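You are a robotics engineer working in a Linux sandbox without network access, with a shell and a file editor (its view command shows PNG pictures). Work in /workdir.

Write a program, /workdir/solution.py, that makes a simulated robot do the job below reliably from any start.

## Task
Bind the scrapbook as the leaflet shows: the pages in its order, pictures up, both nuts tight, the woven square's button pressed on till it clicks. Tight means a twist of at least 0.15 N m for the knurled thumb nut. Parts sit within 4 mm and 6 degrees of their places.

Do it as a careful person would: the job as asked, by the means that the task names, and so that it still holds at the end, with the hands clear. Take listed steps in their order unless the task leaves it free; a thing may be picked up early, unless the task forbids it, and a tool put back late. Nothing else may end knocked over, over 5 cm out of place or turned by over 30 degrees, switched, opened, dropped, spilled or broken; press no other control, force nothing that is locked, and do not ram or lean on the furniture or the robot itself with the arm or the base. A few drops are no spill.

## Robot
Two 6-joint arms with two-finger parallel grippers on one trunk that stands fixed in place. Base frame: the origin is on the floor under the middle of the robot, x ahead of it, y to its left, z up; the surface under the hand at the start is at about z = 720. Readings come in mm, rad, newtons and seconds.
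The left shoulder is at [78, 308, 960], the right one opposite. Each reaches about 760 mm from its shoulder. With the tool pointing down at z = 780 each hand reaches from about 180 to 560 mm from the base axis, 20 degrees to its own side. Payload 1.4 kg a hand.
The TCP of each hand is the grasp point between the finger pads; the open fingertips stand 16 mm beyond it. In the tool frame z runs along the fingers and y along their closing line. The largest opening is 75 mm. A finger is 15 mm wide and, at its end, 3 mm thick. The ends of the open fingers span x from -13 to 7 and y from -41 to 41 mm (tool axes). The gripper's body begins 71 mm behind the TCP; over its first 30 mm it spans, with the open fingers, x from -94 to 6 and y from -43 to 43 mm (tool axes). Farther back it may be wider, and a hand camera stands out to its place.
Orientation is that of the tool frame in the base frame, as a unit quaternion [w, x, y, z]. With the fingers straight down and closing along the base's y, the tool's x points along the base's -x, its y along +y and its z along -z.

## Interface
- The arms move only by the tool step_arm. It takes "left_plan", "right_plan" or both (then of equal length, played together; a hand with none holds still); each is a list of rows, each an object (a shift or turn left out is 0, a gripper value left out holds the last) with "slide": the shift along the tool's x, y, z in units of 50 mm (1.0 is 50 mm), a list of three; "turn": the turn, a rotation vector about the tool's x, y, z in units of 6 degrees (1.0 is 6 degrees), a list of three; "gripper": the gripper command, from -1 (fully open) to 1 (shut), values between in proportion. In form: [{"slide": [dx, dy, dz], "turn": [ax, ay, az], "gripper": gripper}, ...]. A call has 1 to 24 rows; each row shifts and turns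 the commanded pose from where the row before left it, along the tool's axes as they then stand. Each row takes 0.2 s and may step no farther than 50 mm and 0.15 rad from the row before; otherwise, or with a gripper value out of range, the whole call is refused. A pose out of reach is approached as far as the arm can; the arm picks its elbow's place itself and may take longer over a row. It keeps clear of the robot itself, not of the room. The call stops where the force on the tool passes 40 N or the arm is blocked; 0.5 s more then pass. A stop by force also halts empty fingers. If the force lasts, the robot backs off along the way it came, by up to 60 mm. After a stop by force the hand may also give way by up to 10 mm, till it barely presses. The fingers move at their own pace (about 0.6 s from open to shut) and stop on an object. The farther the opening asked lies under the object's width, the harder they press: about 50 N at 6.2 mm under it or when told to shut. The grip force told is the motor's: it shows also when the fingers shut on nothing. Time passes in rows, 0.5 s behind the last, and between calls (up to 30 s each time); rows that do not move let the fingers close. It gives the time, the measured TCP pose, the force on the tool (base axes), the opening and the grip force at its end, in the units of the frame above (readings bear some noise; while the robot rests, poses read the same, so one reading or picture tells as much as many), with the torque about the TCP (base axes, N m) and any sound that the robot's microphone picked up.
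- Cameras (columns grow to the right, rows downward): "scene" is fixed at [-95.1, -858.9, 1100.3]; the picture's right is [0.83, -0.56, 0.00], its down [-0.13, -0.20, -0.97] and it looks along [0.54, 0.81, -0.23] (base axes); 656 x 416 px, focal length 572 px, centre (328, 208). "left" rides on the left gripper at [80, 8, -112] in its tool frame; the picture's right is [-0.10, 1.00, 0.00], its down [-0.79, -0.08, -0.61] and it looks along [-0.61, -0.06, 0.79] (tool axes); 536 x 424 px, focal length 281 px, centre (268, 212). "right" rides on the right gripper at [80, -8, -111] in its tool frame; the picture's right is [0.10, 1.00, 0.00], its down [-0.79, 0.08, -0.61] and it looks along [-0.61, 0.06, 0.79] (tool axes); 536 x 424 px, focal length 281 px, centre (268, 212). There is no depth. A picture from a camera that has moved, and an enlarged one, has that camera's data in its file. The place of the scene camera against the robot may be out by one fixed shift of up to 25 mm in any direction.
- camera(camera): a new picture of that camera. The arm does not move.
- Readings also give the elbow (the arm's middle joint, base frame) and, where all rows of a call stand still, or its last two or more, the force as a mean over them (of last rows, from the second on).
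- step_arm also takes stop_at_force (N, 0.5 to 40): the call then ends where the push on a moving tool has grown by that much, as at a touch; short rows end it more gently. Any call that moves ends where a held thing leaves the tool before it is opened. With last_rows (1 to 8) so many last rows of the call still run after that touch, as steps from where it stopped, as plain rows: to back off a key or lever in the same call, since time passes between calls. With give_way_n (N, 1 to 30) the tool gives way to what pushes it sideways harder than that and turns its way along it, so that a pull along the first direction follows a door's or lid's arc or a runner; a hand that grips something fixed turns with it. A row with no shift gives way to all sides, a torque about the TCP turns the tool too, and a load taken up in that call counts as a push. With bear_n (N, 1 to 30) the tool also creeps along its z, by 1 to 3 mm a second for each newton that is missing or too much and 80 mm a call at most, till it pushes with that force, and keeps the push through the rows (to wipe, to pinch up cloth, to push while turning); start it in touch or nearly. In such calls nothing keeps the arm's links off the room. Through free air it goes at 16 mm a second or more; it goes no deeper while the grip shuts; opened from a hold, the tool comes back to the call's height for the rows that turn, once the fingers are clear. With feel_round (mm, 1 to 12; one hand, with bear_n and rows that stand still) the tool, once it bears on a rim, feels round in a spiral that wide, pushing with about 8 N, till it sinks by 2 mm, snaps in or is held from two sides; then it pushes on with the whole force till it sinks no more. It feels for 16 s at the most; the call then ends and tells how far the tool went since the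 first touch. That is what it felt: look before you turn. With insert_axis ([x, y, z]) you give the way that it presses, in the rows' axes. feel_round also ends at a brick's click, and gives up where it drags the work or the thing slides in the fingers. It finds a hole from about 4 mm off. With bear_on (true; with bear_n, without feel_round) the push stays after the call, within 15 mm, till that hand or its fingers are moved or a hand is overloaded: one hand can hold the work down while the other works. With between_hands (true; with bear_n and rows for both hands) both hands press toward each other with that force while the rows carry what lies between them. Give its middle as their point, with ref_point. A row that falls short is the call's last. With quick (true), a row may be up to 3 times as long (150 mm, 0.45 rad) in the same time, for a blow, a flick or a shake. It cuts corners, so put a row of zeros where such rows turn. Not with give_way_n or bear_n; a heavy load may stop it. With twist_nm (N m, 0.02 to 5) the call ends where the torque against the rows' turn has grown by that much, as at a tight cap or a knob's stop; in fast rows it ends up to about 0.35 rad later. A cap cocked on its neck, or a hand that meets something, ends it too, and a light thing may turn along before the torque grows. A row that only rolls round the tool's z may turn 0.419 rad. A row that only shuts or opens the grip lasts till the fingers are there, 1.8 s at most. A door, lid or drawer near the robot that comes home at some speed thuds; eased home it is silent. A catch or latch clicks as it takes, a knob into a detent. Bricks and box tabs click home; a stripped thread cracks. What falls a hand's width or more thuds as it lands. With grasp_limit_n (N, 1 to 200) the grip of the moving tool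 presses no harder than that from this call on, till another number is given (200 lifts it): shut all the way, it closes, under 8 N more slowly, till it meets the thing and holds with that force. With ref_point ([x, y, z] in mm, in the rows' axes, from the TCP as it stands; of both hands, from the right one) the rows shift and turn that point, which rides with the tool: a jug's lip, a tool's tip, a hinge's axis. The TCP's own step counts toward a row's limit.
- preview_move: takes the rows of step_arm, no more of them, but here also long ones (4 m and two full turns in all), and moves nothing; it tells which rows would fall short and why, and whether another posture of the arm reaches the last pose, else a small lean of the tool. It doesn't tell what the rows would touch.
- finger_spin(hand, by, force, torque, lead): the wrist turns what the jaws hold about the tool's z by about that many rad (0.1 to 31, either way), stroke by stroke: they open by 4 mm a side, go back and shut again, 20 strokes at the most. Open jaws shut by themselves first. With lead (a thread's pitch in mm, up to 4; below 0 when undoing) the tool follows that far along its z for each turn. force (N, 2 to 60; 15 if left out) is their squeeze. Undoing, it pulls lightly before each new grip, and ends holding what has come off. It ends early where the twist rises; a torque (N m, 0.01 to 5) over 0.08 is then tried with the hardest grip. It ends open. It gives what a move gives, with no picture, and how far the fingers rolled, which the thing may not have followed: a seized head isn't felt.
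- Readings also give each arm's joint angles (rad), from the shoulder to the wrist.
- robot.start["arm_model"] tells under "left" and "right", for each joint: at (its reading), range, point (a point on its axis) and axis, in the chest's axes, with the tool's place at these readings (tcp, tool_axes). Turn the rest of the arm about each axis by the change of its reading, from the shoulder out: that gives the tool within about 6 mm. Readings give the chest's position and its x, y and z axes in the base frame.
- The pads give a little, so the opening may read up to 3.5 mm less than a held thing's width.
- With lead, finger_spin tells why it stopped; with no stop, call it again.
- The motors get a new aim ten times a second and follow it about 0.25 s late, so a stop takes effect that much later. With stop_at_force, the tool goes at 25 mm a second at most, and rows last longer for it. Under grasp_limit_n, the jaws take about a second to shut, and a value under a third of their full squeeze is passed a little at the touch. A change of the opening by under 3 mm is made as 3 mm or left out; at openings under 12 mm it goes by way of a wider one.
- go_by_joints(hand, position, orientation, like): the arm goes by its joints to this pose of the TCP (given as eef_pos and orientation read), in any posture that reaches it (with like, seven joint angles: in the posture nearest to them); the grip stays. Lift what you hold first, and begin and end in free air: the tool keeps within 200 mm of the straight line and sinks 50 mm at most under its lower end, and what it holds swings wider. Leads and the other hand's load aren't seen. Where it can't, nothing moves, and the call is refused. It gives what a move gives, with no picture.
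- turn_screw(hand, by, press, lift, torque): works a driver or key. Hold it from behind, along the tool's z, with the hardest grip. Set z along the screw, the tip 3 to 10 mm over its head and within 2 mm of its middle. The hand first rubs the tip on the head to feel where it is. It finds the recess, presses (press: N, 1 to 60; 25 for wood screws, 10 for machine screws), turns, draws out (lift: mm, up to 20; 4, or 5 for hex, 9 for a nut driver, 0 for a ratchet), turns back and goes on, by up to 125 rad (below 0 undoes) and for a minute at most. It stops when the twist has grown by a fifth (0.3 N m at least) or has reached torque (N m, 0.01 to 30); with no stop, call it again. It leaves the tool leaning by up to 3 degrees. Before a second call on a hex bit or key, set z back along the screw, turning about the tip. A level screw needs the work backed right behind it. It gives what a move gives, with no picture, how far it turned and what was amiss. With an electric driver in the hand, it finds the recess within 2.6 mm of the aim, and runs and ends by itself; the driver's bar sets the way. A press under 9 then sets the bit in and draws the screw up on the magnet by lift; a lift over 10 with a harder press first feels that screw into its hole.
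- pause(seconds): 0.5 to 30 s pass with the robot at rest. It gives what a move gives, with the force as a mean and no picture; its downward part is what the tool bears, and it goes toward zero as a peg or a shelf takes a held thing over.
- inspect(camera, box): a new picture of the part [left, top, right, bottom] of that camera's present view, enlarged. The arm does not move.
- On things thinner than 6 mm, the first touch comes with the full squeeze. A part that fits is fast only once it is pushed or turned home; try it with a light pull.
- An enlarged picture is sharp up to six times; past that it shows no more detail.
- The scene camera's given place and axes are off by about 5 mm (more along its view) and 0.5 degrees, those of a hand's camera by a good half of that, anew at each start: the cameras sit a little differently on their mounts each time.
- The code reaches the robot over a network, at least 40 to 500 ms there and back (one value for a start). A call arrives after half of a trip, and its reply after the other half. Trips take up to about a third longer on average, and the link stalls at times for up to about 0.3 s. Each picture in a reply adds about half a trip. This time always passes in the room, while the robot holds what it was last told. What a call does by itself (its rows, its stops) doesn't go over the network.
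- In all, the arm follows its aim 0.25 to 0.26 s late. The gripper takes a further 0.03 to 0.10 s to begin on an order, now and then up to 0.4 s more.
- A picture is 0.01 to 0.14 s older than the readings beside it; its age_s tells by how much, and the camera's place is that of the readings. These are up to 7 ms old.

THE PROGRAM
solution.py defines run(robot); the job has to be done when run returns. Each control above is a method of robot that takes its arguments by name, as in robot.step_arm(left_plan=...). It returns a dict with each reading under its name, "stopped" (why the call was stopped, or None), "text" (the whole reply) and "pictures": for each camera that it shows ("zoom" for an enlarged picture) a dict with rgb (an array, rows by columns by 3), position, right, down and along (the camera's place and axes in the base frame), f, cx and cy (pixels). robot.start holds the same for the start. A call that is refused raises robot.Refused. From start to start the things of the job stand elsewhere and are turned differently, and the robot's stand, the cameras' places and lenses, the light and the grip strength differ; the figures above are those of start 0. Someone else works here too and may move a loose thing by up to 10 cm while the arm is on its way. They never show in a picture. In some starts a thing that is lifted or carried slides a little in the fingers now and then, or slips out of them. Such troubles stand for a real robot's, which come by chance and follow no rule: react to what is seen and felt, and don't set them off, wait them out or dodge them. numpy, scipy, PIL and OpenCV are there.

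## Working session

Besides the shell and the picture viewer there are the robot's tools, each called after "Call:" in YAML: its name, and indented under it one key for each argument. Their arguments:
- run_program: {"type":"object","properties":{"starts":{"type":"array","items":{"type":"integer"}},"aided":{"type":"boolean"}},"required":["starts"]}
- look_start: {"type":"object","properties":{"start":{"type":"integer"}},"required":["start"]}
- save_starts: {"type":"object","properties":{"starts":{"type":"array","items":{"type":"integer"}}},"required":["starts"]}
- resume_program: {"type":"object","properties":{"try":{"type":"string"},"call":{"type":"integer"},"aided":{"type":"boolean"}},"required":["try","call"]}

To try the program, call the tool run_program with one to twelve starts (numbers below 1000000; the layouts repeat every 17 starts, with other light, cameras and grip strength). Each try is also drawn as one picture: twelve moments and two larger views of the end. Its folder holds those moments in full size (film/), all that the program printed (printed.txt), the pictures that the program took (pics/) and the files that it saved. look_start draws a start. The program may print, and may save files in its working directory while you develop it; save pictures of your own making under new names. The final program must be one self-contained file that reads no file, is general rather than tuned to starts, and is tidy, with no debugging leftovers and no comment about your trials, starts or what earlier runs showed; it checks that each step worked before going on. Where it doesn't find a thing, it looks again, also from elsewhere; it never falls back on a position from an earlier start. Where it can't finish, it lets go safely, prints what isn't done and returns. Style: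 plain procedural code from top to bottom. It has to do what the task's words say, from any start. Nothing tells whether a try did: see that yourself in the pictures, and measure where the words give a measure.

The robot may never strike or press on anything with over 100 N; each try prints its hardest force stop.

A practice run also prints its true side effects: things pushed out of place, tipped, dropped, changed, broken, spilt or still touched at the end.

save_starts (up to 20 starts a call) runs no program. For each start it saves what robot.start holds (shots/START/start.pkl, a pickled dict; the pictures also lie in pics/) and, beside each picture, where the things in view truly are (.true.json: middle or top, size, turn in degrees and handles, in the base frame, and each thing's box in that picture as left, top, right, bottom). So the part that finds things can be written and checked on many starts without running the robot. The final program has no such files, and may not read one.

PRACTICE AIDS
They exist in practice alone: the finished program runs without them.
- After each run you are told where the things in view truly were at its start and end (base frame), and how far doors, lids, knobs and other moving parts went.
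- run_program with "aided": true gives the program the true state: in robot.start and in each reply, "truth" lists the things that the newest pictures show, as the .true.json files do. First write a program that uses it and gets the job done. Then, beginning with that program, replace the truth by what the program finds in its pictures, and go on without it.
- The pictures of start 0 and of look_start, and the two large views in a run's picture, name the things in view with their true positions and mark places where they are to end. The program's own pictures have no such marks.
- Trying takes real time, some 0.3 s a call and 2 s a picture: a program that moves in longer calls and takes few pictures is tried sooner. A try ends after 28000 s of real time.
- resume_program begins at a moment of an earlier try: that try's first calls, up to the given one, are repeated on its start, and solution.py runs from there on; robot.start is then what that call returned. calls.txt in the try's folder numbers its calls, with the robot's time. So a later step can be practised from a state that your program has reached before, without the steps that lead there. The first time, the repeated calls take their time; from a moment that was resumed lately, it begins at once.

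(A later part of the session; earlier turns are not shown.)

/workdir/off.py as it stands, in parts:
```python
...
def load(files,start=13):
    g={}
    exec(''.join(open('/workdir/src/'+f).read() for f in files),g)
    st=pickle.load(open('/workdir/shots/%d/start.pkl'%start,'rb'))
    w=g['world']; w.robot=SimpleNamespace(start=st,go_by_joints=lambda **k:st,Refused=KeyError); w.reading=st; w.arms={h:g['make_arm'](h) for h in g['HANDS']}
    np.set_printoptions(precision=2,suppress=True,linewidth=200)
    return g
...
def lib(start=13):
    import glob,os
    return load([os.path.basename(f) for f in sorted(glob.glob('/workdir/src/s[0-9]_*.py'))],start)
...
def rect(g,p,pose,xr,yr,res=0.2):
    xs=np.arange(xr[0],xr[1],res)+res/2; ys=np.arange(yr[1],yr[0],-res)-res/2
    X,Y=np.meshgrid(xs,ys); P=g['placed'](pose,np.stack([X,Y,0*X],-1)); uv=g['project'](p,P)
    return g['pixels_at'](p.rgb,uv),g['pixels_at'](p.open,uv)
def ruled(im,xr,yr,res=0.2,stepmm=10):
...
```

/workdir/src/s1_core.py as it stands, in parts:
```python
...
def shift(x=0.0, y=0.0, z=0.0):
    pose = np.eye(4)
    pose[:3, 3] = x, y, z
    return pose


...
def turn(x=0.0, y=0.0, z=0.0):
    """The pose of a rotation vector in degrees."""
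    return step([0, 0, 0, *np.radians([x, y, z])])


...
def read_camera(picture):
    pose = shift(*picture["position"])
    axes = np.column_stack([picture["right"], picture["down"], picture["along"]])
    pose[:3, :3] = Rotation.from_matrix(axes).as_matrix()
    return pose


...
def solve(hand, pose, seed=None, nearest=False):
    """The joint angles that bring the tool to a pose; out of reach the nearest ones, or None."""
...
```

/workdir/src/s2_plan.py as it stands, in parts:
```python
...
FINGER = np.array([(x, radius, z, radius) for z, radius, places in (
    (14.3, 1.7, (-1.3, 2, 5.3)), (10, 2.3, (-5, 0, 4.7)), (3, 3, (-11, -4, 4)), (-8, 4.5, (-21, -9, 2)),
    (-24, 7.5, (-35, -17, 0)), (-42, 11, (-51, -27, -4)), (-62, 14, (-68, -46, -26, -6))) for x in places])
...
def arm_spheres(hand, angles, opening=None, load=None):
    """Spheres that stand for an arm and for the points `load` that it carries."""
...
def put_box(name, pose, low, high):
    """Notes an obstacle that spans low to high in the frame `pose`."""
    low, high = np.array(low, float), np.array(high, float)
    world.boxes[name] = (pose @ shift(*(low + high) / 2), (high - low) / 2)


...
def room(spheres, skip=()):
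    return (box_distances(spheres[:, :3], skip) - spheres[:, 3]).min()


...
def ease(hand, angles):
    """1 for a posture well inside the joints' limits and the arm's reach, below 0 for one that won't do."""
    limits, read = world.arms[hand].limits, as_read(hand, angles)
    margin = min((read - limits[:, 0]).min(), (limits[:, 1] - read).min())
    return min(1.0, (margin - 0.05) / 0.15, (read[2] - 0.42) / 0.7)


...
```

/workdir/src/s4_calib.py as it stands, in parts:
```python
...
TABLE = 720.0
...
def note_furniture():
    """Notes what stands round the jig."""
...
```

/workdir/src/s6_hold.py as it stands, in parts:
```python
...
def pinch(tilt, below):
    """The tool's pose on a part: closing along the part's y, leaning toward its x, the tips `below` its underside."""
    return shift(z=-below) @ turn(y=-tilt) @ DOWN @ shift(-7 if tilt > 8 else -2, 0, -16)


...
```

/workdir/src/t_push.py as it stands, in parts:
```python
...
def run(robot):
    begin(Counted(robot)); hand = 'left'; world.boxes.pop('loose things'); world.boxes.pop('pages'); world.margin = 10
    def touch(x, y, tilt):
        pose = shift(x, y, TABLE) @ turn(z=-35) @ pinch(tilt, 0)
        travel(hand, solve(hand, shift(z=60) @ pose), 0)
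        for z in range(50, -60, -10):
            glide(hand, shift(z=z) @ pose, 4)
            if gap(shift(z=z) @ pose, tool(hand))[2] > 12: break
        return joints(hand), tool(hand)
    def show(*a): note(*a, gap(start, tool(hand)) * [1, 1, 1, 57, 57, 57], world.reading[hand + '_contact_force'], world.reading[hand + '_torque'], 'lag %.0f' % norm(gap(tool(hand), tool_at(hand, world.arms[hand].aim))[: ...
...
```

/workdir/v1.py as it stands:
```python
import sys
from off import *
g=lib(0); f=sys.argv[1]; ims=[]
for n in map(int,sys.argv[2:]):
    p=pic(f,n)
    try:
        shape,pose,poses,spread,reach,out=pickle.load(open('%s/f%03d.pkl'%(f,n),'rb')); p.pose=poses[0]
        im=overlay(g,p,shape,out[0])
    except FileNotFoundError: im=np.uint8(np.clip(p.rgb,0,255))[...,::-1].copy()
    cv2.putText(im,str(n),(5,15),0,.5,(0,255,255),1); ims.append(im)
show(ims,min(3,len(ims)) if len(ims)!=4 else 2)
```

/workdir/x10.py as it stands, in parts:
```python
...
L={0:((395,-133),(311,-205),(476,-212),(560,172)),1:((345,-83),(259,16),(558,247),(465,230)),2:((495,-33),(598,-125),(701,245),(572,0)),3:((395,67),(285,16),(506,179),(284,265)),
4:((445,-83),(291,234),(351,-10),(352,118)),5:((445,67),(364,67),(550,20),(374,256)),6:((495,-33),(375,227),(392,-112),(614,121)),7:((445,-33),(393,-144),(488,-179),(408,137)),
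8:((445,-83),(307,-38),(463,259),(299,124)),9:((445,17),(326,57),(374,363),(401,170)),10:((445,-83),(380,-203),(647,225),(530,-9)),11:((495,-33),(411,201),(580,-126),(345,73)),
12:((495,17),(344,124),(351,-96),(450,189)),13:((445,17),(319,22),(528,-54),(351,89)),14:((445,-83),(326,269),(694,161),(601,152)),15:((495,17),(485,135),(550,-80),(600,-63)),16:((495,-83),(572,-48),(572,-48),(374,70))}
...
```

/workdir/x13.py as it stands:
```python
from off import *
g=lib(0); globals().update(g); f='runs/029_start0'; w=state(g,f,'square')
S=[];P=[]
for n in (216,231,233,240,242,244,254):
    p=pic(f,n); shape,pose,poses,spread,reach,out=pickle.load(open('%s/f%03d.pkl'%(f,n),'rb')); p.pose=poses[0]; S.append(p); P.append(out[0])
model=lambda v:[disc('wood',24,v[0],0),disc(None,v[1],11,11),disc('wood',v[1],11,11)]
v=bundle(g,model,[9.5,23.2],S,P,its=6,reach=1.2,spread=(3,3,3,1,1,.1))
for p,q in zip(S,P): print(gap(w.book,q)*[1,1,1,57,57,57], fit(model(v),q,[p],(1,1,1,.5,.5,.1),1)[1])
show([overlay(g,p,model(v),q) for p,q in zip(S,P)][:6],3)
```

View /tmp/m.png

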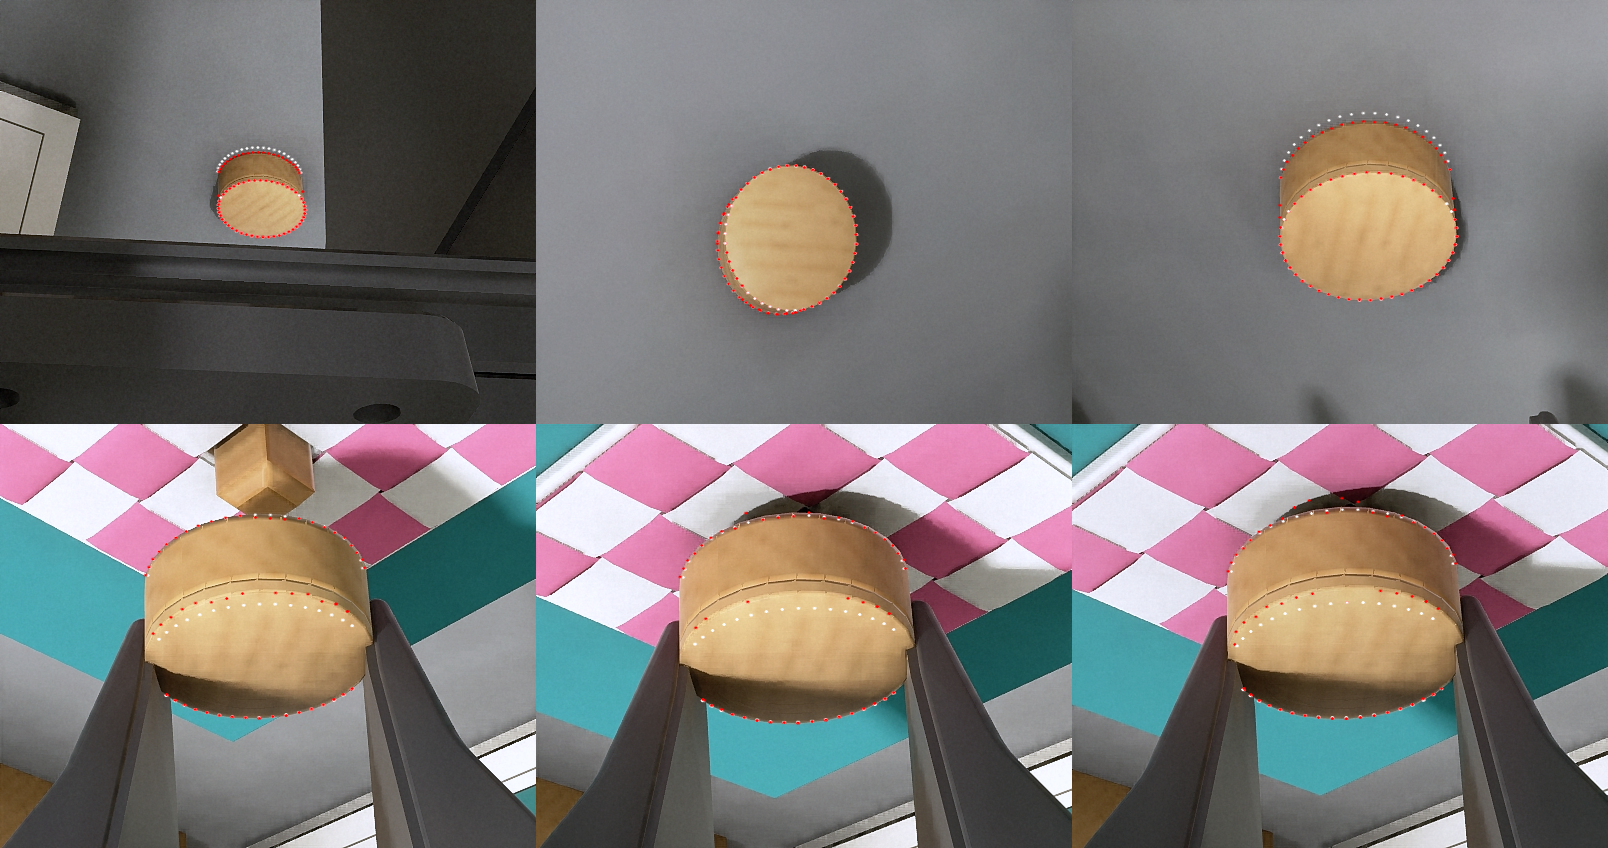

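```bash
cd /workdir && sed -i "s/^model=.*/model=lambda v:[disc('wood',24,v[0],0),disc(None,v[1],v[2],v[2])]/; s/\[9.5,23.2\]/[9.3,23.8,9.6]/" x13.py && python3 x13.py
```

```text
[ 8.93 24.    8.93] rms 0.091 share 0.78
[165.74 302.99 -18.32   0.2    0.08  -0.  ] 0.8648648648648649
[170.63 303.51 -14.7    0.38  -0.09   0.  ] 0.8648648648648649
[170.38 305.32 -14.74   0.47  -0.25   0.  ] 0.8648648648648649
[ -7.99 -15.31  52.29   0.92  -0.47 -39.81] 0.6976744186046512
[ -7.53 -15.92  37.37  -0.6   -3.51 -40.17] 0.735632183908046
[ -6.87 -16.04  36.77  -0.69  -3.56 -40.2 ] 0.6941176470588235
[ -6.17 -15.89  33.     0.44  -0.62 -40.48] 0.7023809523809523
```

View /tmp/m.png

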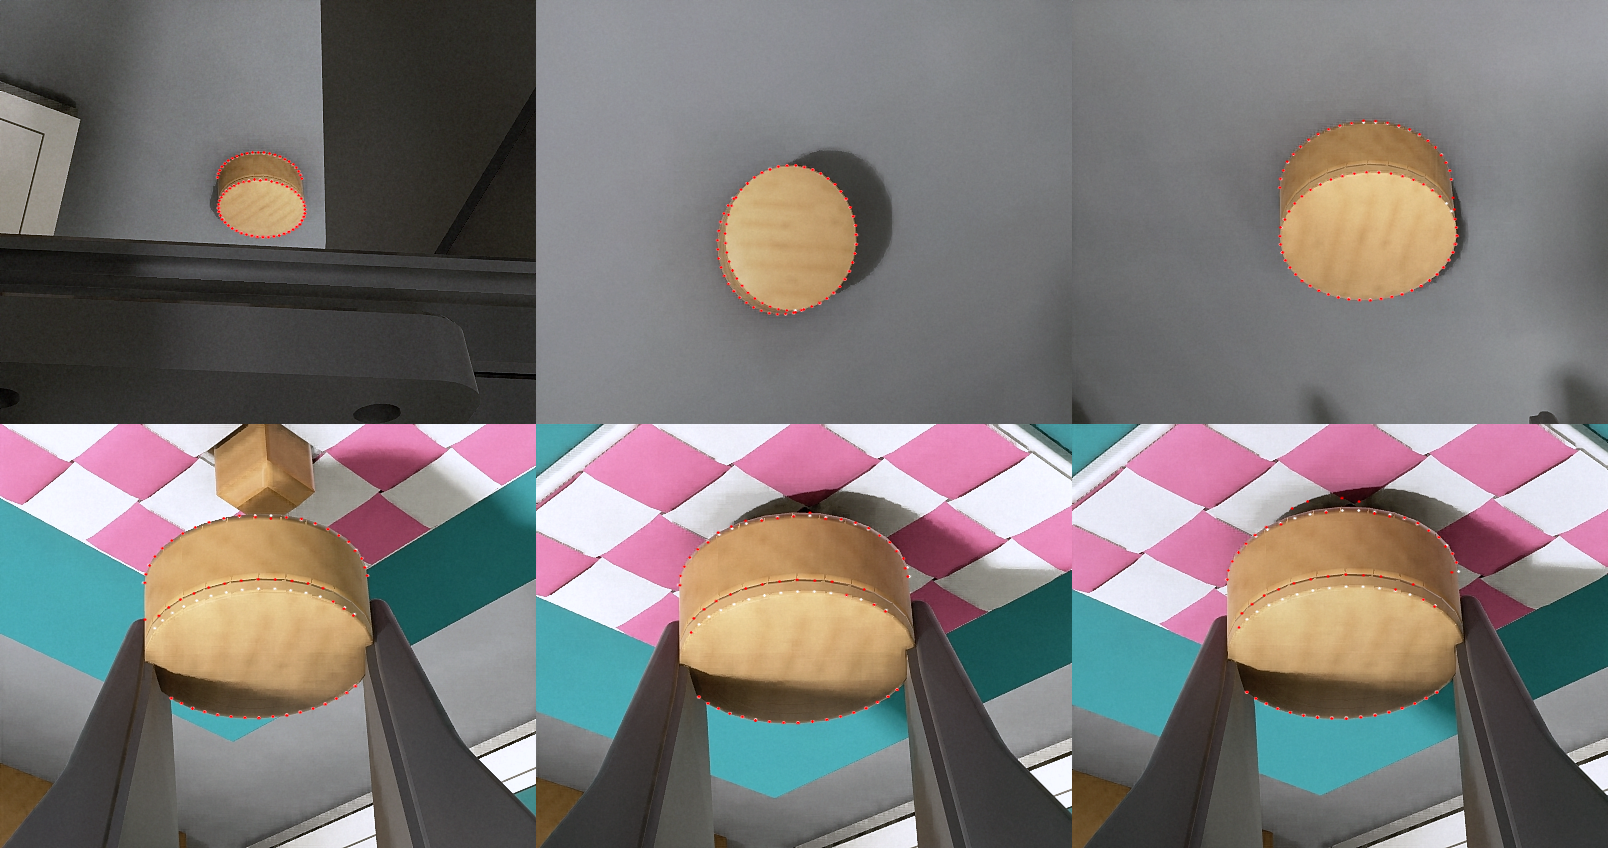

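```bash
cd /workdir && python3 - <<'E'
import cv2,numpy as np
a=cv2.imread('runs/029_start0/p236.png')[90:290,130:350]; b=cv2.imread('runs/029_start0/p257.png')[110:310,130:350]
cv2.imwrite('/tmp/m.png',np.hstack([cv2.resize(x,None,fx=3.5,fy=3.5,interpolation=cv2.INTER_CUBIC) for x in (a,b)]))
E
```

```text
(no output)
```

View /tmp/m.png

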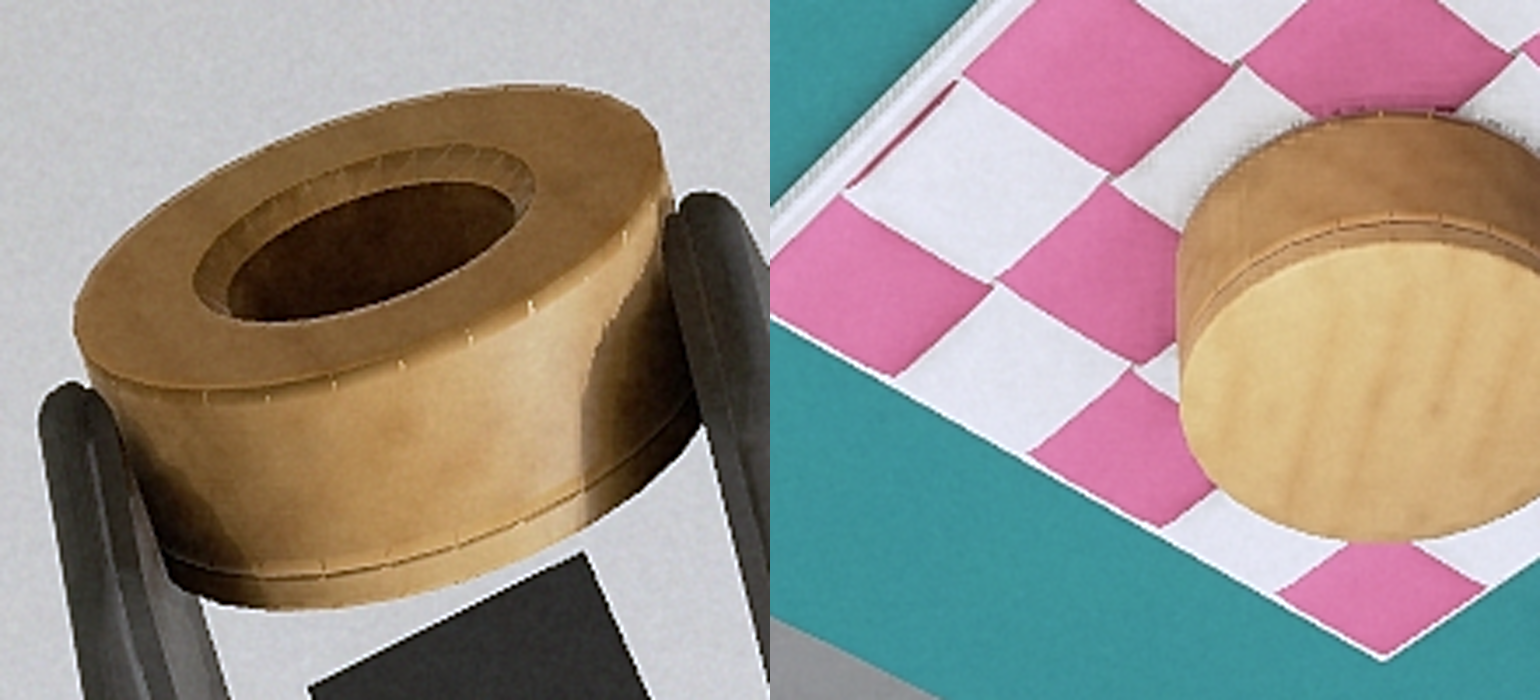

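```bash
cd /workdir && python3 - <<'E'
import json,glob
for s in (14,2,10,0):
  for f in glob.glob('shots/%d/pics/*.true.json'%s):
    d=json.load(open(f))
    for t in (d if isinstance(d,list) else d.get('things',d)):
        if 'leaflet' in t['name']: print(s,t)
E
cat > x14.py <<'E'
from x10 import *
B,n1,n2,b=L[14]
w.boxes={}; put_box("table", np.eye(4), (150, -900, 600), (1000, 900, TABLE)); put_box("loose things", np.eye(4), (150, -900, 600), (1000, 900, TABLE + 20))
w.book=shift(*B,738); note_furniture(); w.boxes.pop('pages')
for tilt in (35,40,45,50,55):
  for yaw in range(-60,1,10):
    hold=shift(-1)@pinch(tilt,-3.5); pose=shift(*n2,720)@turn(z=yaw)@hold
    P=[solve('left',shift(z=z)@pose) for z in (0,40)]
    if any(p is None for p in P): continue
    f,bd=np.split(arm_spheres('left',P[0],39),[2*len(FINGER)])
    print(tilt,yaw,['%.2f'%ease('left',p) for p in P],'fingers %.1f body %.1f  w/o leaflet %.1f'%(room(f,['table','loose things']),room(bd,['loose things']),room(bd,['loose things','leaflet'])))
E
python3 x14.py; ls shots/14/pics
```

```text
40 -30 ['0.24', '0.20'] fingers -12.2 body -13.9  w/o leaflet 35.3
40 -20 ['0.38', '0.35'] fingers -13.6 body -15.6  w/o leaflet 32.2
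40 -10 ['0.40', '0.38'] fingers -14.1 body -16.3  w/o leaflet 27.7
40 0 ['0.33', '0.30'] fingers -13.5 body -16.0  w/o leaflet 26.0
45 -50 ['-0.01', '-0.05'] fingers 0.9 body 1.1  w/o leaflet 22.1
45 -40 ['0.46', '0.45'] fingers -3.7 body -3.8  w/o leaflet 22.1
45 -30 ['0.66', '0.65'] fingers -7.5 body -8.0  w/o leaflet 22.1
45 -20 ['0.75', '0.75'] fingers -10.4 body -11.6  w/o leaflet 19.6
45 -10 ['0.77', '0.77'] fingers -12.4 body -14.2  w/o leaflet 14.4
45 0 ['0.71', '0.71'] fingers -13.5 body -16.0  w/o leaflet 12.4
50 -50 ['0.46', '0.47'] fingers 8.1 body 8.6  w/o leaflet 8.6
50 -40 ['0.75', '0.76'] fingers 2.4 body 3.8  w/o leaflet 8.6
50 -30 ['0.92', '0.93'] fingers -2.7 body -2.2  w/o leaflet 8.6
50 -20 ['1.00', '1.00'] fingers -7.2 body -7.5  w/o leaflet 8.6
50 -10 ['1.00', '1.00'] fingers -10.8 body -12.2  w/o leaflet 2.1
50 0 ['0.97', '0.98'] fingers -13.5 body -16.0  w/o leaflet -0.5
55 -60 ['0.19', '0.23'] fingers 20.4 body -5.2  w/o leaflet -5.2
55 -50 ['0.71', '0.73'] fingers 15.1 body -5.2  w/o leaflet -5.2
55 -40 ['0.96', '0.99'] fingers 8.4 body -5.2  w/o leaflet -5.2
55 -30 ['1.00', '1.00'] fingers 1.9 body -5.2  w/o leaflet -5.2
55 -20 ['1.00', '1.00'] fingers -4.0 body -5.2  w/o leaflet -5.2
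55 -10 ['1.00', '1.00'] fingers -9.2 body -10.2  w/o leaflet -6.0
55 0 ['1.00', '1.00'] fingers -13.5 body -16.0  w/o leaflet -9.7
000_left.json
000_left.png
000_left.true.json
000_right.json
000_right.png
000_right.true.json
000_scene.json
000_scene.png
000_scene.true.json
```

View /workdir/shots/14/pics/000_scene.png

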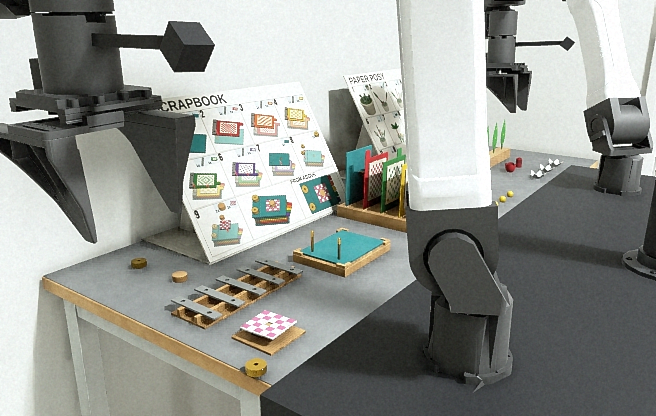

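```bash
cd /workdir && cat > x15.py <<'E'
from off import *
import json
from x10 import L
g=lib(0); globals().update(g)
ims=[]
for s in (14,2,10,6):
    st=pickle.load(open('shots/%d/start.pkl'%s,'rb')); sc=st['pictures']['scene']
    p=SimpleNamespace(pose=read_camera(sc),f=sc['f'],centre=[sc['cx'],sc['cy']],rgb=np.float32(sc['rgb']),open=np.ones(sc['rgb'].shape[:2],np.float32))
    im,_=rect(g,p,shift(*L[s][0],720),(0,400),(-350,400),1.0)
    ims.append(ruled(im,(0,400),(-350,400),1.0,50))
cv2.imwrite('/tmp/m.png',np.hstack(ims))
E
python3 x15.py; grep -l leaflet runs/*/*.json runs/*/pics/*.json 2>/dev/null | head -3
```

```text
(no output)
```

View /tmp/m.png

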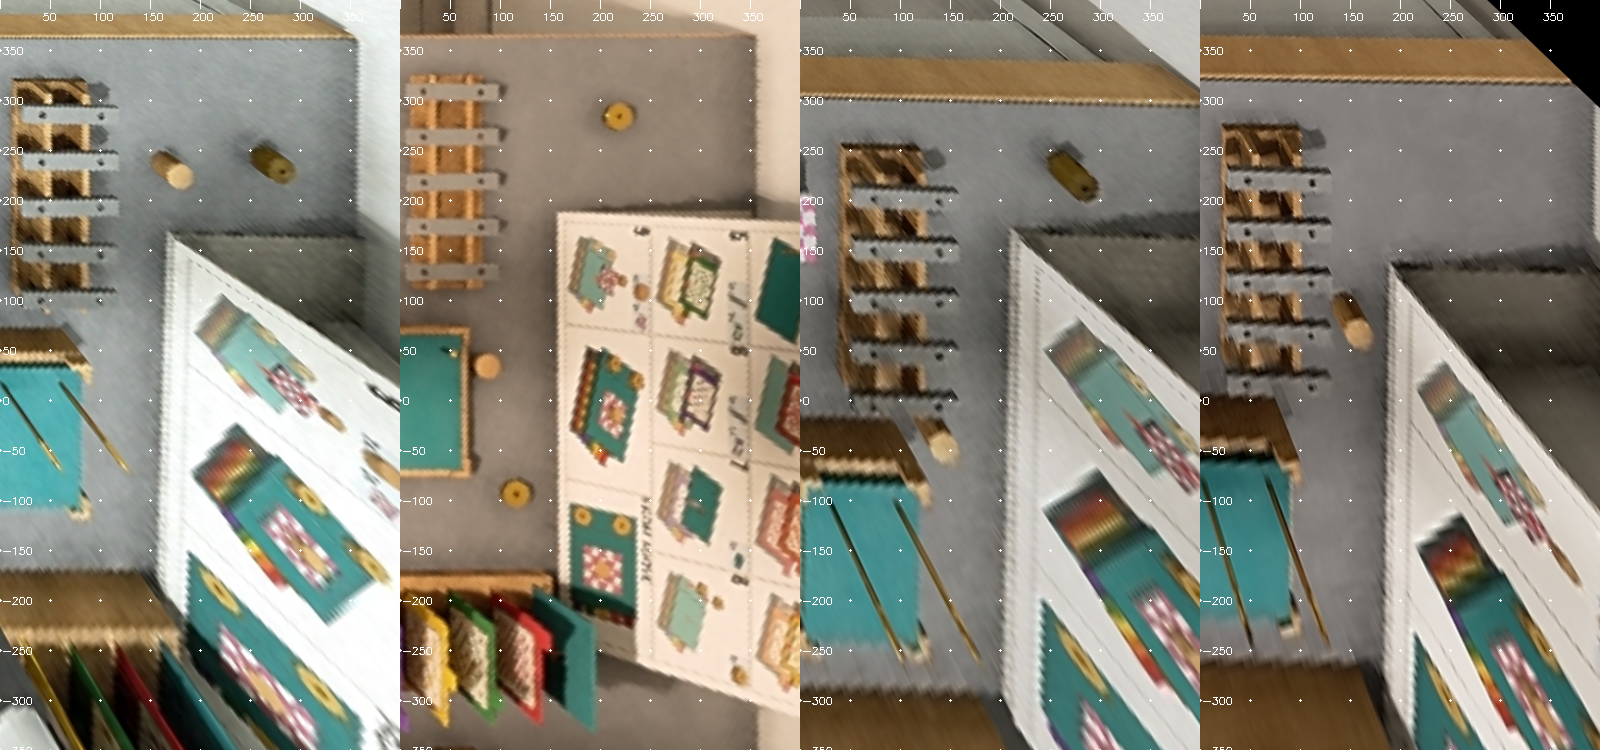

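```bash
cd /workdir && python3 v1.py runs/029_start0 165 166 171 172 191 193
```

```text
(no output)
```

View /tmp/m.png

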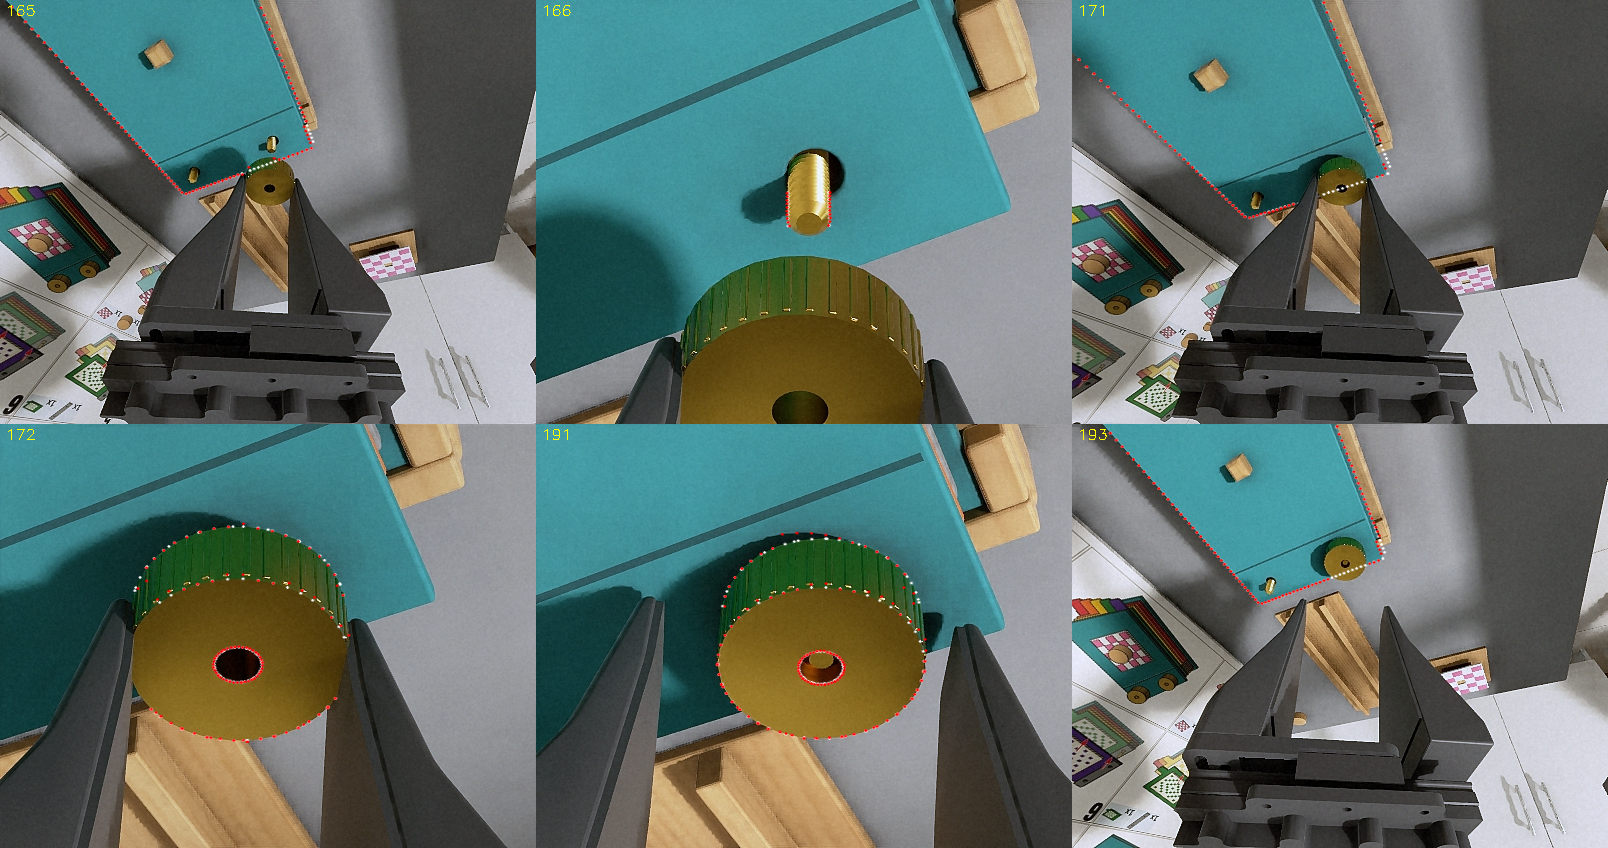

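```bash
cd /workdir && ls runs/028_start0 | grep -v '^[pf][0-9]'; grep -rl "truly" runs/02[4-9]* | head; cat ed.py; for r in 025 026 027 028; do for d in runs/${r}_*; do echo $d; grep -E "laid|nut 0" $d/notes.txt | cut -c1-90 | sed -n '1,3p;$p'; done; done
```

```text
calls.txt
ck_cover.pkl
ck_end.pkl
ck_nuton.pkl
ck_seated.pkl
film
film.png
log.pkl
notes.txt
pics
printed.txt
solution.py
runs/024_start0/solution.py
runs/024_start1/solution.py
runs/024_start16/solution.py
runs/024_start3/solution.py
runs/025_start0/solution.py
runs/026_start0/solution.py
runs/027_start0/solution.py
runs/028_start0/solution.py
runs/029_start0/solution.py
def sub(f,a,b):
    s=open('/workdir/src/'+f).read(); assert s.count(a)==1,(f,s.count(a),a); open('/workdir/src/'+f,'w').write(s.replace(a,b))
def between(f,a,b,new):
    s=open('/workdir/src/'+f).read(); i=s.index(a); j=s.index(b,i) if b else len(s); open('/workdir/src/'+f,'w').write(s[:i]+new+s[j:])
runs/025_start0
1024 p158 laid 0.8246445497630331 [-0.33  0.72 -1.52  0.22  0.44  0.34]
1024 p158 laid 0.8246445497630331 [-0.33  0.72 -1.52  0.22  0.44  0.34]
runs/026_start0
1029 p158 laid 0.8341232227488151 [ 0.02  0.47 -1.56  0.1   0.39  0.13]
1096 p174 nut 0.6923076923076923 [ 0.5  -2.55 -2.92 -0.1   0.28  0.  ]
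1117 p177 nut 0.6310679611650486 [ 0.5  -2.56 -3.03 -0.19  0.19 -0.  ]
1201 p189 nut 0.6944444444444444 [ 1.08 -2.99 -3.72 -0.18 -0.01 -0.  ]
runs/027_start0
1028 p158 laid 0.8246445497630331 [-0.9   0.65  1.18  1.68  0.27  0.16]
1028 p158 laid 0.8246445497630331 [-0.9   0.65  1.18  1.68  0.27  0.16]
runs/028_start0
1028 p158 laid 0.8246445497630331 [-1.12 -1.09  2.54  1.73  0.31 -0.26]
1096 p172   nut 0.81 [-28.96  -0.45  32.31  -0.12  -0.13   0.  ]
1113 p174   nut 0.81 [-29.3   -0.13  32.09  -0.12  -0.05   0.  ]
1805 p218   nut 0.80 [-29.65   0.35  27.5   -0.48  -0.21  -0.  ]
```

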